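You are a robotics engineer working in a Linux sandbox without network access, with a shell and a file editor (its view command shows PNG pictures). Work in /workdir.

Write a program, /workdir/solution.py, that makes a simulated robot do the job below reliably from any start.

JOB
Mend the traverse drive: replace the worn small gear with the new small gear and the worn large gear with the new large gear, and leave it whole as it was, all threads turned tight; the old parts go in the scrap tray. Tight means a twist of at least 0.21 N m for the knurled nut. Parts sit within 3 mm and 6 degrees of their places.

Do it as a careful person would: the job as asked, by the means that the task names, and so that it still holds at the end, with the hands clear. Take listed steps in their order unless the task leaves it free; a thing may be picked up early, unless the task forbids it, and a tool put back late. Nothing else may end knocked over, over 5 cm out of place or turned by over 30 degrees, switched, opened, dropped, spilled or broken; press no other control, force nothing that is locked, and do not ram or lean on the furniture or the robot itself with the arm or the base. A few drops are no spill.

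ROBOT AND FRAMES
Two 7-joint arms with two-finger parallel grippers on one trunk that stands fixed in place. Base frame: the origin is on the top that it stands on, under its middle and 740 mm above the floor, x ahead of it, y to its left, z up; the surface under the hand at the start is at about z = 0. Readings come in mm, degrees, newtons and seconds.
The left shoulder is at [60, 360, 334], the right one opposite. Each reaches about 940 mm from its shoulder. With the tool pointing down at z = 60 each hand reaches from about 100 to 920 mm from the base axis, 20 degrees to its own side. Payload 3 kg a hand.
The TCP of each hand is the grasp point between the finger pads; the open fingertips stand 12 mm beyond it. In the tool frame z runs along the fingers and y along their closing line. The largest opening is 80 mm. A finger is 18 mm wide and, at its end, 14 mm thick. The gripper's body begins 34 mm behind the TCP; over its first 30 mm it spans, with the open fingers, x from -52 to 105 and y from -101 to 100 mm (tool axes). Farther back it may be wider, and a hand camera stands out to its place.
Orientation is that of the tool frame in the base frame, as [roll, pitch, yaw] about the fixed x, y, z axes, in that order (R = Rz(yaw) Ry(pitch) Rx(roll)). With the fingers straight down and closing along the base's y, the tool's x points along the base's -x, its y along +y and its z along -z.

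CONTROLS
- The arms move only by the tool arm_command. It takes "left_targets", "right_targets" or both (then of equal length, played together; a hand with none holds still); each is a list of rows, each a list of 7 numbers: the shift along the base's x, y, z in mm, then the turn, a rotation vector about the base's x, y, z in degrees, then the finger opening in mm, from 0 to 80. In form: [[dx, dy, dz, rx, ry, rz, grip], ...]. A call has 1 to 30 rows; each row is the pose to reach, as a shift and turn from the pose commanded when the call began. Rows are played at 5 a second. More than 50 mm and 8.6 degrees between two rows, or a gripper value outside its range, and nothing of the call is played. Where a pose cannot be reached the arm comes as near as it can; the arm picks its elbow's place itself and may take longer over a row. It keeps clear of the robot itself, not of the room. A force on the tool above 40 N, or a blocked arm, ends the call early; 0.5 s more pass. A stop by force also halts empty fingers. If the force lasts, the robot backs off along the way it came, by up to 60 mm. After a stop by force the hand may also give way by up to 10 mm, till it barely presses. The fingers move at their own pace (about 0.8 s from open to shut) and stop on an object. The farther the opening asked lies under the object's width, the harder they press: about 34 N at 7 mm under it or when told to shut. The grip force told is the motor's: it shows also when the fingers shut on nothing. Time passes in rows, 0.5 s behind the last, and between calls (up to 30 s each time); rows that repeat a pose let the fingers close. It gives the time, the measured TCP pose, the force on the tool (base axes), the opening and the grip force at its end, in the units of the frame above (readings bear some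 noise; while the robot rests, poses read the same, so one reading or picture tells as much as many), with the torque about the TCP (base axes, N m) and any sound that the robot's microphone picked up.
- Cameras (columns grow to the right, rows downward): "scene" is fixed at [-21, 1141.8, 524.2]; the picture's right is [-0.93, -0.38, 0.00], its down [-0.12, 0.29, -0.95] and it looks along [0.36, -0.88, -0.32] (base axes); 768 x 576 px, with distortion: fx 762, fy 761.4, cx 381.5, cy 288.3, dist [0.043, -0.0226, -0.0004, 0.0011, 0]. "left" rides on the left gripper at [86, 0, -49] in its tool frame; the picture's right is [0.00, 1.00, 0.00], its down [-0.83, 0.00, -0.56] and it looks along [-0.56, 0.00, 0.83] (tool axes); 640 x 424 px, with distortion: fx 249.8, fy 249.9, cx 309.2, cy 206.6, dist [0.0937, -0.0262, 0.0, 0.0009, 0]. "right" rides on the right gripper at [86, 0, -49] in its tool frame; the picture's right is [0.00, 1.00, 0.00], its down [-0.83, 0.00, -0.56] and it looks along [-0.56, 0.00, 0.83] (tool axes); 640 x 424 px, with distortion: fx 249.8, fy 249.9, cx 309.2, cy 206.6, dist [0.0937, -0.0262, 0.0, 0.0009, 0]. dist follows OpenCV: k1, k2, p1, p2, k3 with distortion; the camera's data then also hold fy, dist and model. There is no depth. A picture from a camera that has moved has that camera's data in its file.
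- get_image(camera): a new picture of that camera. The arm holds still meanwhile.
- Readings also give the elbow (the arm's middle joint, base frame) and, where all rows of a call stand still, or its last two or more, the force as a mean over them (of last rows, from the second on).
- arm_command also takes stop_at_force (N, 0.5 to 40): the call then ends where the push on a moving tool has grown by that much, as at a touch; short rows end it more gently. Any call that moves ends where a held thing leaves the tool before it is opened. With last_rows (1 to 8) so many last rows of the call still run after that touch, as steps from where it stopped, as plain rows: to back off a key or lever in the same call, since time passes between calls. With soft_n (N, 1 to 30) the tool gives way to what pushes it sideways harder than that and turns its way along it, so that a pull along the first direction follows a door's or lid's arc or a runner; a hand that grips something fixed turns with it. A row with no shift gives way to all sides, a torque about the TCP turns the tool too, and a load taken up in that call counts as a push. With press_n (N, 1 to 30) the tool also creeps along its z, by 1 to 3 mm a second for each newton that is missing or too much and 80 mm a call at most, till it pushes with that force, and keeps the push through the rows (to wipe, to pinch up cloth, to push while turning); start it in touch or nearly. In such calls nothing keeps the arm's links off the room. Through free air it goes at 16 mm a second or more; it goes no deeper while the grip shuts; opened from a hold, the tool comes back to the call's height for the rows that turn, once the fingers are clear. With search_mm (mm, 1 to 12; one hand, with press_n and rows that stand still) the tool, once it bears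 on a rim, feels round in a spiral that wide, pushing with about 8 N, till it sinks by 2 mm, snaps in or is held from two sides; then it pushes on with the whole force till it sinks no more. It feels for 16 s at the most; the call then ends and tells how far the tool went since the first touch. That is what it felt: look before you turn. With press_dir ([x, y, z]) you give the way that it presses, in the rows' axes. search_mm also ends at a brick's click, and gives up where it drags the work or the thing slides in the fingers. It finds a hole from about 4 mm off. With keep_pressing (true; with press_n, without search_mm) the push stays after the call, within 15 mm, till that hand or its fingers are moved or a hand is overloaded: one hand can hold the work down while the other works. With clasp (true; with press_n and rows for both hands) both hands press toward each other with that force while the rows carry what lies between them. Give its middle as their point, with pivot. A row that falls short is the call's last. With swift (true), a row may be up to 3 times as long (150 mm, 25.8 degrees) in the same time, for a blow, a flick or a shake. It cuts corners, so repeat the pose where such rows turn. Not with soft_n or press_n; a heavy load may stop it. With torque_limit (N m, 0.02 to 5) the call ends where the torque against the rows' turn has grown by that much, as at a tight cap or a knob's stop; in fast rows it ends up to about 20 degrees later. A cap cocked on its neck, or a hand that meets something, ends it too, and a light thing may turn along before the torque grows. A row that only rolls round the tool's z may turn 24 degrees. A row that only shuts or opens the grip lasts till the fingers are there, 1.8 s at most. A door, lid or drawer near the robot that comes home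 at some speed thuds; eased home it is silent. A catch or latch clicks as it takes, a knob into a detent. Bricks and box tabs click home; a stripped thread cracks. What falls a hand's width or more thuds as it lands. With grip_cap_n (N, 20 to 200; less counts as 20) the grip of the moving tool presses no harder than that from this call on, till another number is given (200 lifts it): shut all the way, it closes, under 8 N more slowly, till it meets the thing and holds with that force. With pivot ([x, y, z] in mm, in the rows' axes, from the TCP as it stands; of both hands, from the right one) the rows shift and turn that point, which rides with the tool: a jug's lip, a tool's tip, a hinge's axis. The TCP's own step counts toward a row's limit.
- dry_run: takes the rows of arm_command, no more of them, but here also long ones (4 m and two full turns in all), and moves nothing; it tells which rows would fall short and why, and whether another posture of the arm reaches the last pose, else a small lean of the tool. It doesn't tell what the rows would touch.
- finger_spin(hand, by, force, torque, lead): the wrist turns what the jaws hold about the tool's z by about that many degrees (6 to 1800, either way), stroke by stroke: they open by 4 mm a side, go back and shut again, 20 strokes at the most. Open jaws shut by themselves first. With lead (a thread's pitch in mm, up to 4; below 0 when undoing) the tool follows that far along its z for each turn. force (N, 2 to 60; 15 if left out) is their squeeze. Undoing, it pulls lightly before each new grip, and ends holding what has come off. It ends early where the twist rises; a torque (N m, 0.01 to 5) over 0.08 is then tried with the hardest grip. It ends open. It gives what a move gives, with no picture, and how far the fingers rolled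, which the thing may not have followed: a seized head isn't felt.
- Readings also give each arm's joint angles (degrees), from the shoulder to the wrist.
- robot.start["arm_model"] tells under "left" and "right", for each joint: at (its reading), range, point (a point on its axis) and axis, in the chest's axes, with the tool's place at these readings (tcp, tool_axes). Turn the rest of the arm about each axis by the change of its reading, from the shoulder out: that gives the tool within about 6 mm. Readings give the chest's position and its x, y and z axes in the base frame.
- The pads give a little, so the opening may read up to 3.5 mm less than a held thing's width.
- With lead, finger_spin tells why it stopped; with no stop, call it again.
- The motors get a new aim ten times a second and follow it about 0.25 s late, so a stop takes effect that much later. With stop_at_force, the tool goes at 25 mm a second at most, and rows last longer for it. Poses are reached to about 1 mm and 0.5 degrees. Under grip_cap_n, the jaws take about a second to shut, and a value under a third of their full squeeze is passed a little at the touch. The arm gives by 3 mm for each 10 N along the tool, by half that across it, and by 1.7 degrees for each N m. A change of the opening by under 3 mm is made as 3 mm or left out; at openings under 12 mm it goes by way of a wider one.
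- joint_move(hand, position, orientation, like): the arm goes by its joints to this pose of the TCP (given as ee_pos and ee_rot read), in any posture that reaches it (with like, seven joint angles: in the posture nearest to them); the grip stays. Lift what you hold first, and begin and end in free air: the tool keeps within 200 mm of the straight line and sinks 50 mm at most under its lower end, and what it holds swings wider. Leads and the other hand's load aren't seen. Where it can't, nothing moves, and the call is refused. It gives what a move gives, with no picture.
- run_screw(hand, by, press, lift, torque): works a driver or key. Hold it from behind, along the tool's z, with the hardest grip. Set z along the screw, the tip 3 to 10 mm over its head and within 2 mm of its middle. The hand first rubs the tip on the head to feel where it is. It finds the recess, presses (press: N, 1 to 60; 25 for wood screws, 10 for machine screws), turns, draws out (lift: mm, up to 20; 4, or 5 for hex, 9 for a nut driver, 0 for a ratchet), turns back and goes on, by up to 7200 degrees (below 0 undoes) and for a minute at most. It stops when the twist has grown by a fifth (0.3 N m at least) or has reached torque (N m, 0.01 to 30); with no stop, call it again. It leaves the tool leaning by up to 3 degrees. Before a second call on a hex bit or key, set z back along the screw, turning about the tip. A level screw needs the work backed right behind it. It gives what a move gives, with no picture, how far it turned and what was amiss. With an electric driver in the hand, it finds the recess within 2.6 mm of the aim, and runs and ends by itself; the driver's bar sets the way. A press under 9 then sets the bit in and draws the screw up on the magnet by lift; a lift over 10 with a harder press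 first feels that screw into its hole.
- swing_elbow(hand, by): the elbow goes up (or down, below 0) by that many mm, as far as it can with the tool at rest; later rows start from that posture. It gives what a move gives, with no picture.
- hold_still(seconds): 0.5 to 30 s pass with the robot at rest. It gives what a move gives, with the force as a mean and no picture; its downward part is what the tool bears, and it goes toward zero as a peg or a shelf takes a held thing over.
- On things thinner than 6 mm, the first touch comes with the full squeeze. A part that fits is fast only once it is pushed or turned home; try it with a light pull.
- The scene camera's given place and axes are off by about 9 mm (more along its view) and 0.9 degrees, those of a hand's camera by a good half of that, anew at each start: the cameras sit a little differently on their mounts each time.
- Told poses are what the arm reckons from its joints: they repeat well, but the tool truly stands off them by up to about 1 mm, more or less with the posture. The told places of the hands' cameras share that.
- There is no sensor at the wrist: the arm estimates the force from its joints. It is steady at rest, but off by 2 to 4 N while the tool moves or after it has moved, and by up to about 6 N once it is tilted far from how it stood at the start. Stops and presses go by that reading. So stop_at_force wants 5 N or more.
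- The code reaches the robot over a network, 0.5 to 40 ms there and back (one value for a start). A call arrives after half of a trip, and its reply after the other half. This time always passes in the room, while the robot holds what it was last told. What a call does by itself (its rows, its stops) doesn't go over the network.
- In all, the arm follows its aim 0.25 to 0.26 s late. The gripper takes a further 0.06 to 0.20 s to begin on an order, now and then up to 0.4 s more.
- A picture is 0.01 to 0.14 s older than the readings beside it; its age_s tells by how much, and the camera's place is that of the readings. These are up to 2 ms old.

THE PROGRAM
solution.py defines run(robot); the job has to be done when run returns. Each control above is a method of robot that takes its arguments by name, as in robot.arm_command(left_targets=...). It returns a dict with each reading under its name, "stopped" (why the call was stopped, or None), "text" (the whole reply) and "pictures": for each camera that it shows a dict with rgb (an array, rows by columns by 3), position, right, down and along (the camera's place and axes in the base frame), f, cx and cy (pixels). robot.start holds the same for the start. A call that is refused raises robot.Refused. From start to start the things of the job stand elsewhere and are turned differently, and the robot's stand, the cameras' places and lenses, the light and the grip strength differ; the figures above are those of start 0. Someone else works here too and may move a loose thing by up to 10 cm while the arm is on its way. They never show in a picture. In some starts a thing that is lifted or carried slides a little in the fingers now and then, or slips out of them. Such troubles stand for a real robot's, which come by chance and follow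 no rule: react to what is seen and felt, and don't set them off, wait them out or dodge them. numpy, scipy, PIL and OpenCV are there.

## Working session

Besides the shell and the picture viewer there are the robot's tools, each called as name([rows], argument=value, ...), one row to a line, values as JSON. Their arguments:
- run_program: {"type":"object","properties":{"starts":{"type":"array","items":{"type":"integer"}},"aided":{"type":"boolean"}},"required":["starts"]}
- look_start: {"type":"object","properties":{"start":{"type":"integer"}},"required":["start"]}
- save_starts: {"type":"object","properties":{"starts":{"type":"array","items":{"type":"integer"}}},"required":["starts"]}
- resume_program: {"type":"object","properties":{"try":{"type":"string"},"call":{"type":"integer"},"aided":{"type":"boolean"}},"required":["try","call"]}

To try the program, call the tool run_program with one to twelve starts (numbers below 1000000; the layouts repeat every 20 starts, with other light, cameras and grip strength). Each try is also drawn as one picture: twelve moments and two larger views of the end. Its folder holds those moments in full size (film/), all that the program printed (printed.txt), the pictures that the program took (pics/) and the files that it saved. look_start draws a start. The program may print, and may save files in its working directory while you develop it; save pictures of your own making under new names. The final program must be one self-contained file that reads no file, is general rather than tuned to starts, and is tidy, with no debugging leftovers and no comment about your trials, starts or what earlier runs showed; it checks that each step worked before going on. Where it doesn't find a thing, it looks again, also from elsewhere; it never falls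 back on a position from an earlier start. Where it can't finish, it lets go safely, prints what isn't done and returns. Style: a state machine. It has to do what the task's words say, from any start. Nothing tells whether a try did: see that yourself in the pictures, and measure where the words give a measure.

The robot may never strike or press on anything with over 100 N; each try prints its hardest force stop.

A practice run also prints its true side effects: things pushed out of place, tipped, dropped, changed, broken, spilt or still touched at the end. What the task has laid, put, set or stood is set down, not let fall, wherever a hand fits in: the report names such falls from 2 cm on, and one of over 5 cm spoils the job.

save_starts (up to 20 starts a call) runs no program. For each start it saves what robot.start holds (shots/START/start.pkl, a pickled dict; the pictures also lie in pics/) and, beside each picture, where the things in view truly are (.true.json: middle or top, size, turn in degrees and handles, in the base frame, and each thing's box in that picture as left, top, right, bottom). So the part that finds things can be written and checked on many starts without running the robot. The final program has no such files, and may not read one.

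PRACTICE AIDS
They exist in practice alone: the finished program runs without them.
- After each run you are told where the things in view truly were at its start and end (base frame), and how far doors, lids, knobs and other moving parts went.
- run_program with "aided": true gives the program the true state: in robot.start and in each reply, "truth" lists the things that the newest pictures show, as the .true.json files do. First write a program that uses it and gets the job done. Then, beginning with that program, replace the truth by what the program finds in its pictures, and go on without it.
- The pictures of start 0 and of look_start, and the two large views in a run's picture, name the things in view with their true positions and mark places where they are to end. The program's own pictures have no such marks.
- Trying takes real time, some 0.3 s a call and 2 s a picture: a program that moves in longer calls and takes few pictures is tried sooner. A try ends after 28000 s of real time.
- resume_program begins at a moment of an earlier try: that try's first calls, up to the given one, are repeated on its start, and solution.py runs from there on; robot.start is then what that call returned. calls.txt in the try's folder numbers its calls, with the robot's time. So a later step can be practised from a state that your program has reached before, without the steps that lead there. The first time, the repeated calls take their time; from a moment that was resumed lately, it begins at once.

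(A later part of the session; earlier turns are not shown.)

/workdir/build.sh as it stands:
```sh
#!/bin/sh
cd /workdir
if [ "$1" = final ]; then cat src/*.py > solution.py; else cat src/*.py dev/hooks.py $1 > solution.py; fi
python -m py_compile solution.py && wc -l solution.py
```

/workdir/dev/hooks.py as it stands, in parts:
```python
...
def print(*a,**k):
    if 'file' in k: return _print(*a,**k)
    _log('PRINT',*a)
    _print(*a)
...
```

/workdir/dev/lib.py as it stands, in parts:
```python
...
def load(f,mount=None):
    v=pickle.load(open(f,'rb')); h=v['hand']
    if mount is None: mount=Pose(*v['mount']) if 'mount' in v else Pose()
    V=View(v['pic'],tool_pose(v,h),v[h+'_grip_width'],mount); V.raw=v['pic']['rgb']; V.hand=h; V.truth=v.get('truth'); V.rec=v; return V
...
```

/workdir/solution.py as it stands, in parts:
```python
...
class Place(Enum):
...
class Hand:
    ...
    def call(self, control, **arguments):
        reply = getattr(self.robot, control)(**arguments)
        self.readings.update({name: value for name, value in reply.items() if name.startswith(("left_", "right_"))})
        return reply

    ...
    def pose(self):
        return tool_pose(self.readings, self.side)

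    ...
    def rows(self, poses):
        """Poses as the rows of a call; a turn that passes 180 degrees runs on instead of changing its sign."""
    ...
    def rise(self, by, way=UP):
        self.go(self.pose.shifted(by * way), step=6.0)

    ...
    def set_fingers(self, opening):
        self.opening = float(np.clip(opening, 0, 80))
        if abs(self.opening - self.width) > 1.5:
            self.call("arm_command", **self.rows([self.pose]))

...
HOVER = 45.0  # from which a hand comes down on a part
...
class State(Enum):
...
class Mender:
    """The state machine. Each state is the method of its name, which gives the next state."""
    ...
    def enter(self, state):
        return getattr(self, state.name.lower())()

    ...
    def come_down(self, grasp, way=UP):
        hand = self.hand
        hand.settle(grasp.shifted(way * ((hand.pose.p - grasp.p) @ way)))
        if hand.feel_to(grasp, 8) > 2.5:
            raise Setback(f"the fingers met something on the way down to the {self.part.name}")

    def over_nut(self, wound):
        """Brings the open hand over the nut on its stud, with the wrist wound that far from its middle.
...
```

```bash
cd /workdir && cat src/*.py | diff - old/final_045.py && echo src_is_final && ./build.sh
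```

```text
src_is_final
2004 solution.py
```

run_program(starts=[213], aided=false)

```text
start 213: the program ran to its end; ended at 1316 s after 454 calls; force stops 0; side effects: none; picture: runs/047_start213/film.png
truly, at the start (base frame, mm): brass pinion middle [270.0, 16.0, 30.0], turned -90.0 degrees; small gear middle [347.0, 96.0, 12.0], turned -43.0 degrees; large gear middle [436.0, 132.0, 12.0], turned -132.0 degrees; shaft bridge middle [270.0, -30.0, 57.0], turned -90.0 degrees; knurled nut middle [270.0, 64.0, 59.0], turned -90.0 degrees; knurled nut middle [270.0, -124.0, 59.0], turned -90.0 degrees; worn small gear middle [270.0, -18.0, 30.0], turned -90.0 degrees; worn large gear middle [270.0, -64.0, 30.0], turned -90.0 degrees; scrap tray top [320.0, -370.0, 4.0], turned -90.0 degrees; leaflet middle [538.0, -186.0, 133.0], turned -87.0 degrees; scrap tray middle [320.0, -370.0, 18.0], turned -90.0 degrees; spares board middle [320.0, 250.0, 12.0], turned -90.0 degrees
truly, at the end (base frame, mm): brass pinion middle [270.0, 16.0, 30.0], turned -90.0 degrees; small gear middle [270.0, -18.0, 30.0], turned 40.0 degrees; large gear middle [270.0, -65.0, 30.0], turned -81.0 degrees; shaft bridge middle [270.0, -31.0, 57.0], turned -90.0 degrees; knurled nut middle [270.0, 64.0, 60.0], turned -24.0 degrees; knurled nut middle [270.0, -124.0, 59.0], turned -6.0 degrees; worn small gear middle [347.0, -337.0, 16.0], turned -111.0 degrees; worn large gear middle [359.0, -385.0, 16.0], turned -96.0 degrees; scrap tray top [320.0, -370.0, 4.0], turned -90.0 degrees; leaflet middle [538.0, -186.0, 133.0], turned -87.0 degrees; scrap tray middle [320.0, -370.0, 18.0], turned -90.0 degrees
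Held up: the bridge slipped out of the fingers.
The drive is mended.
```

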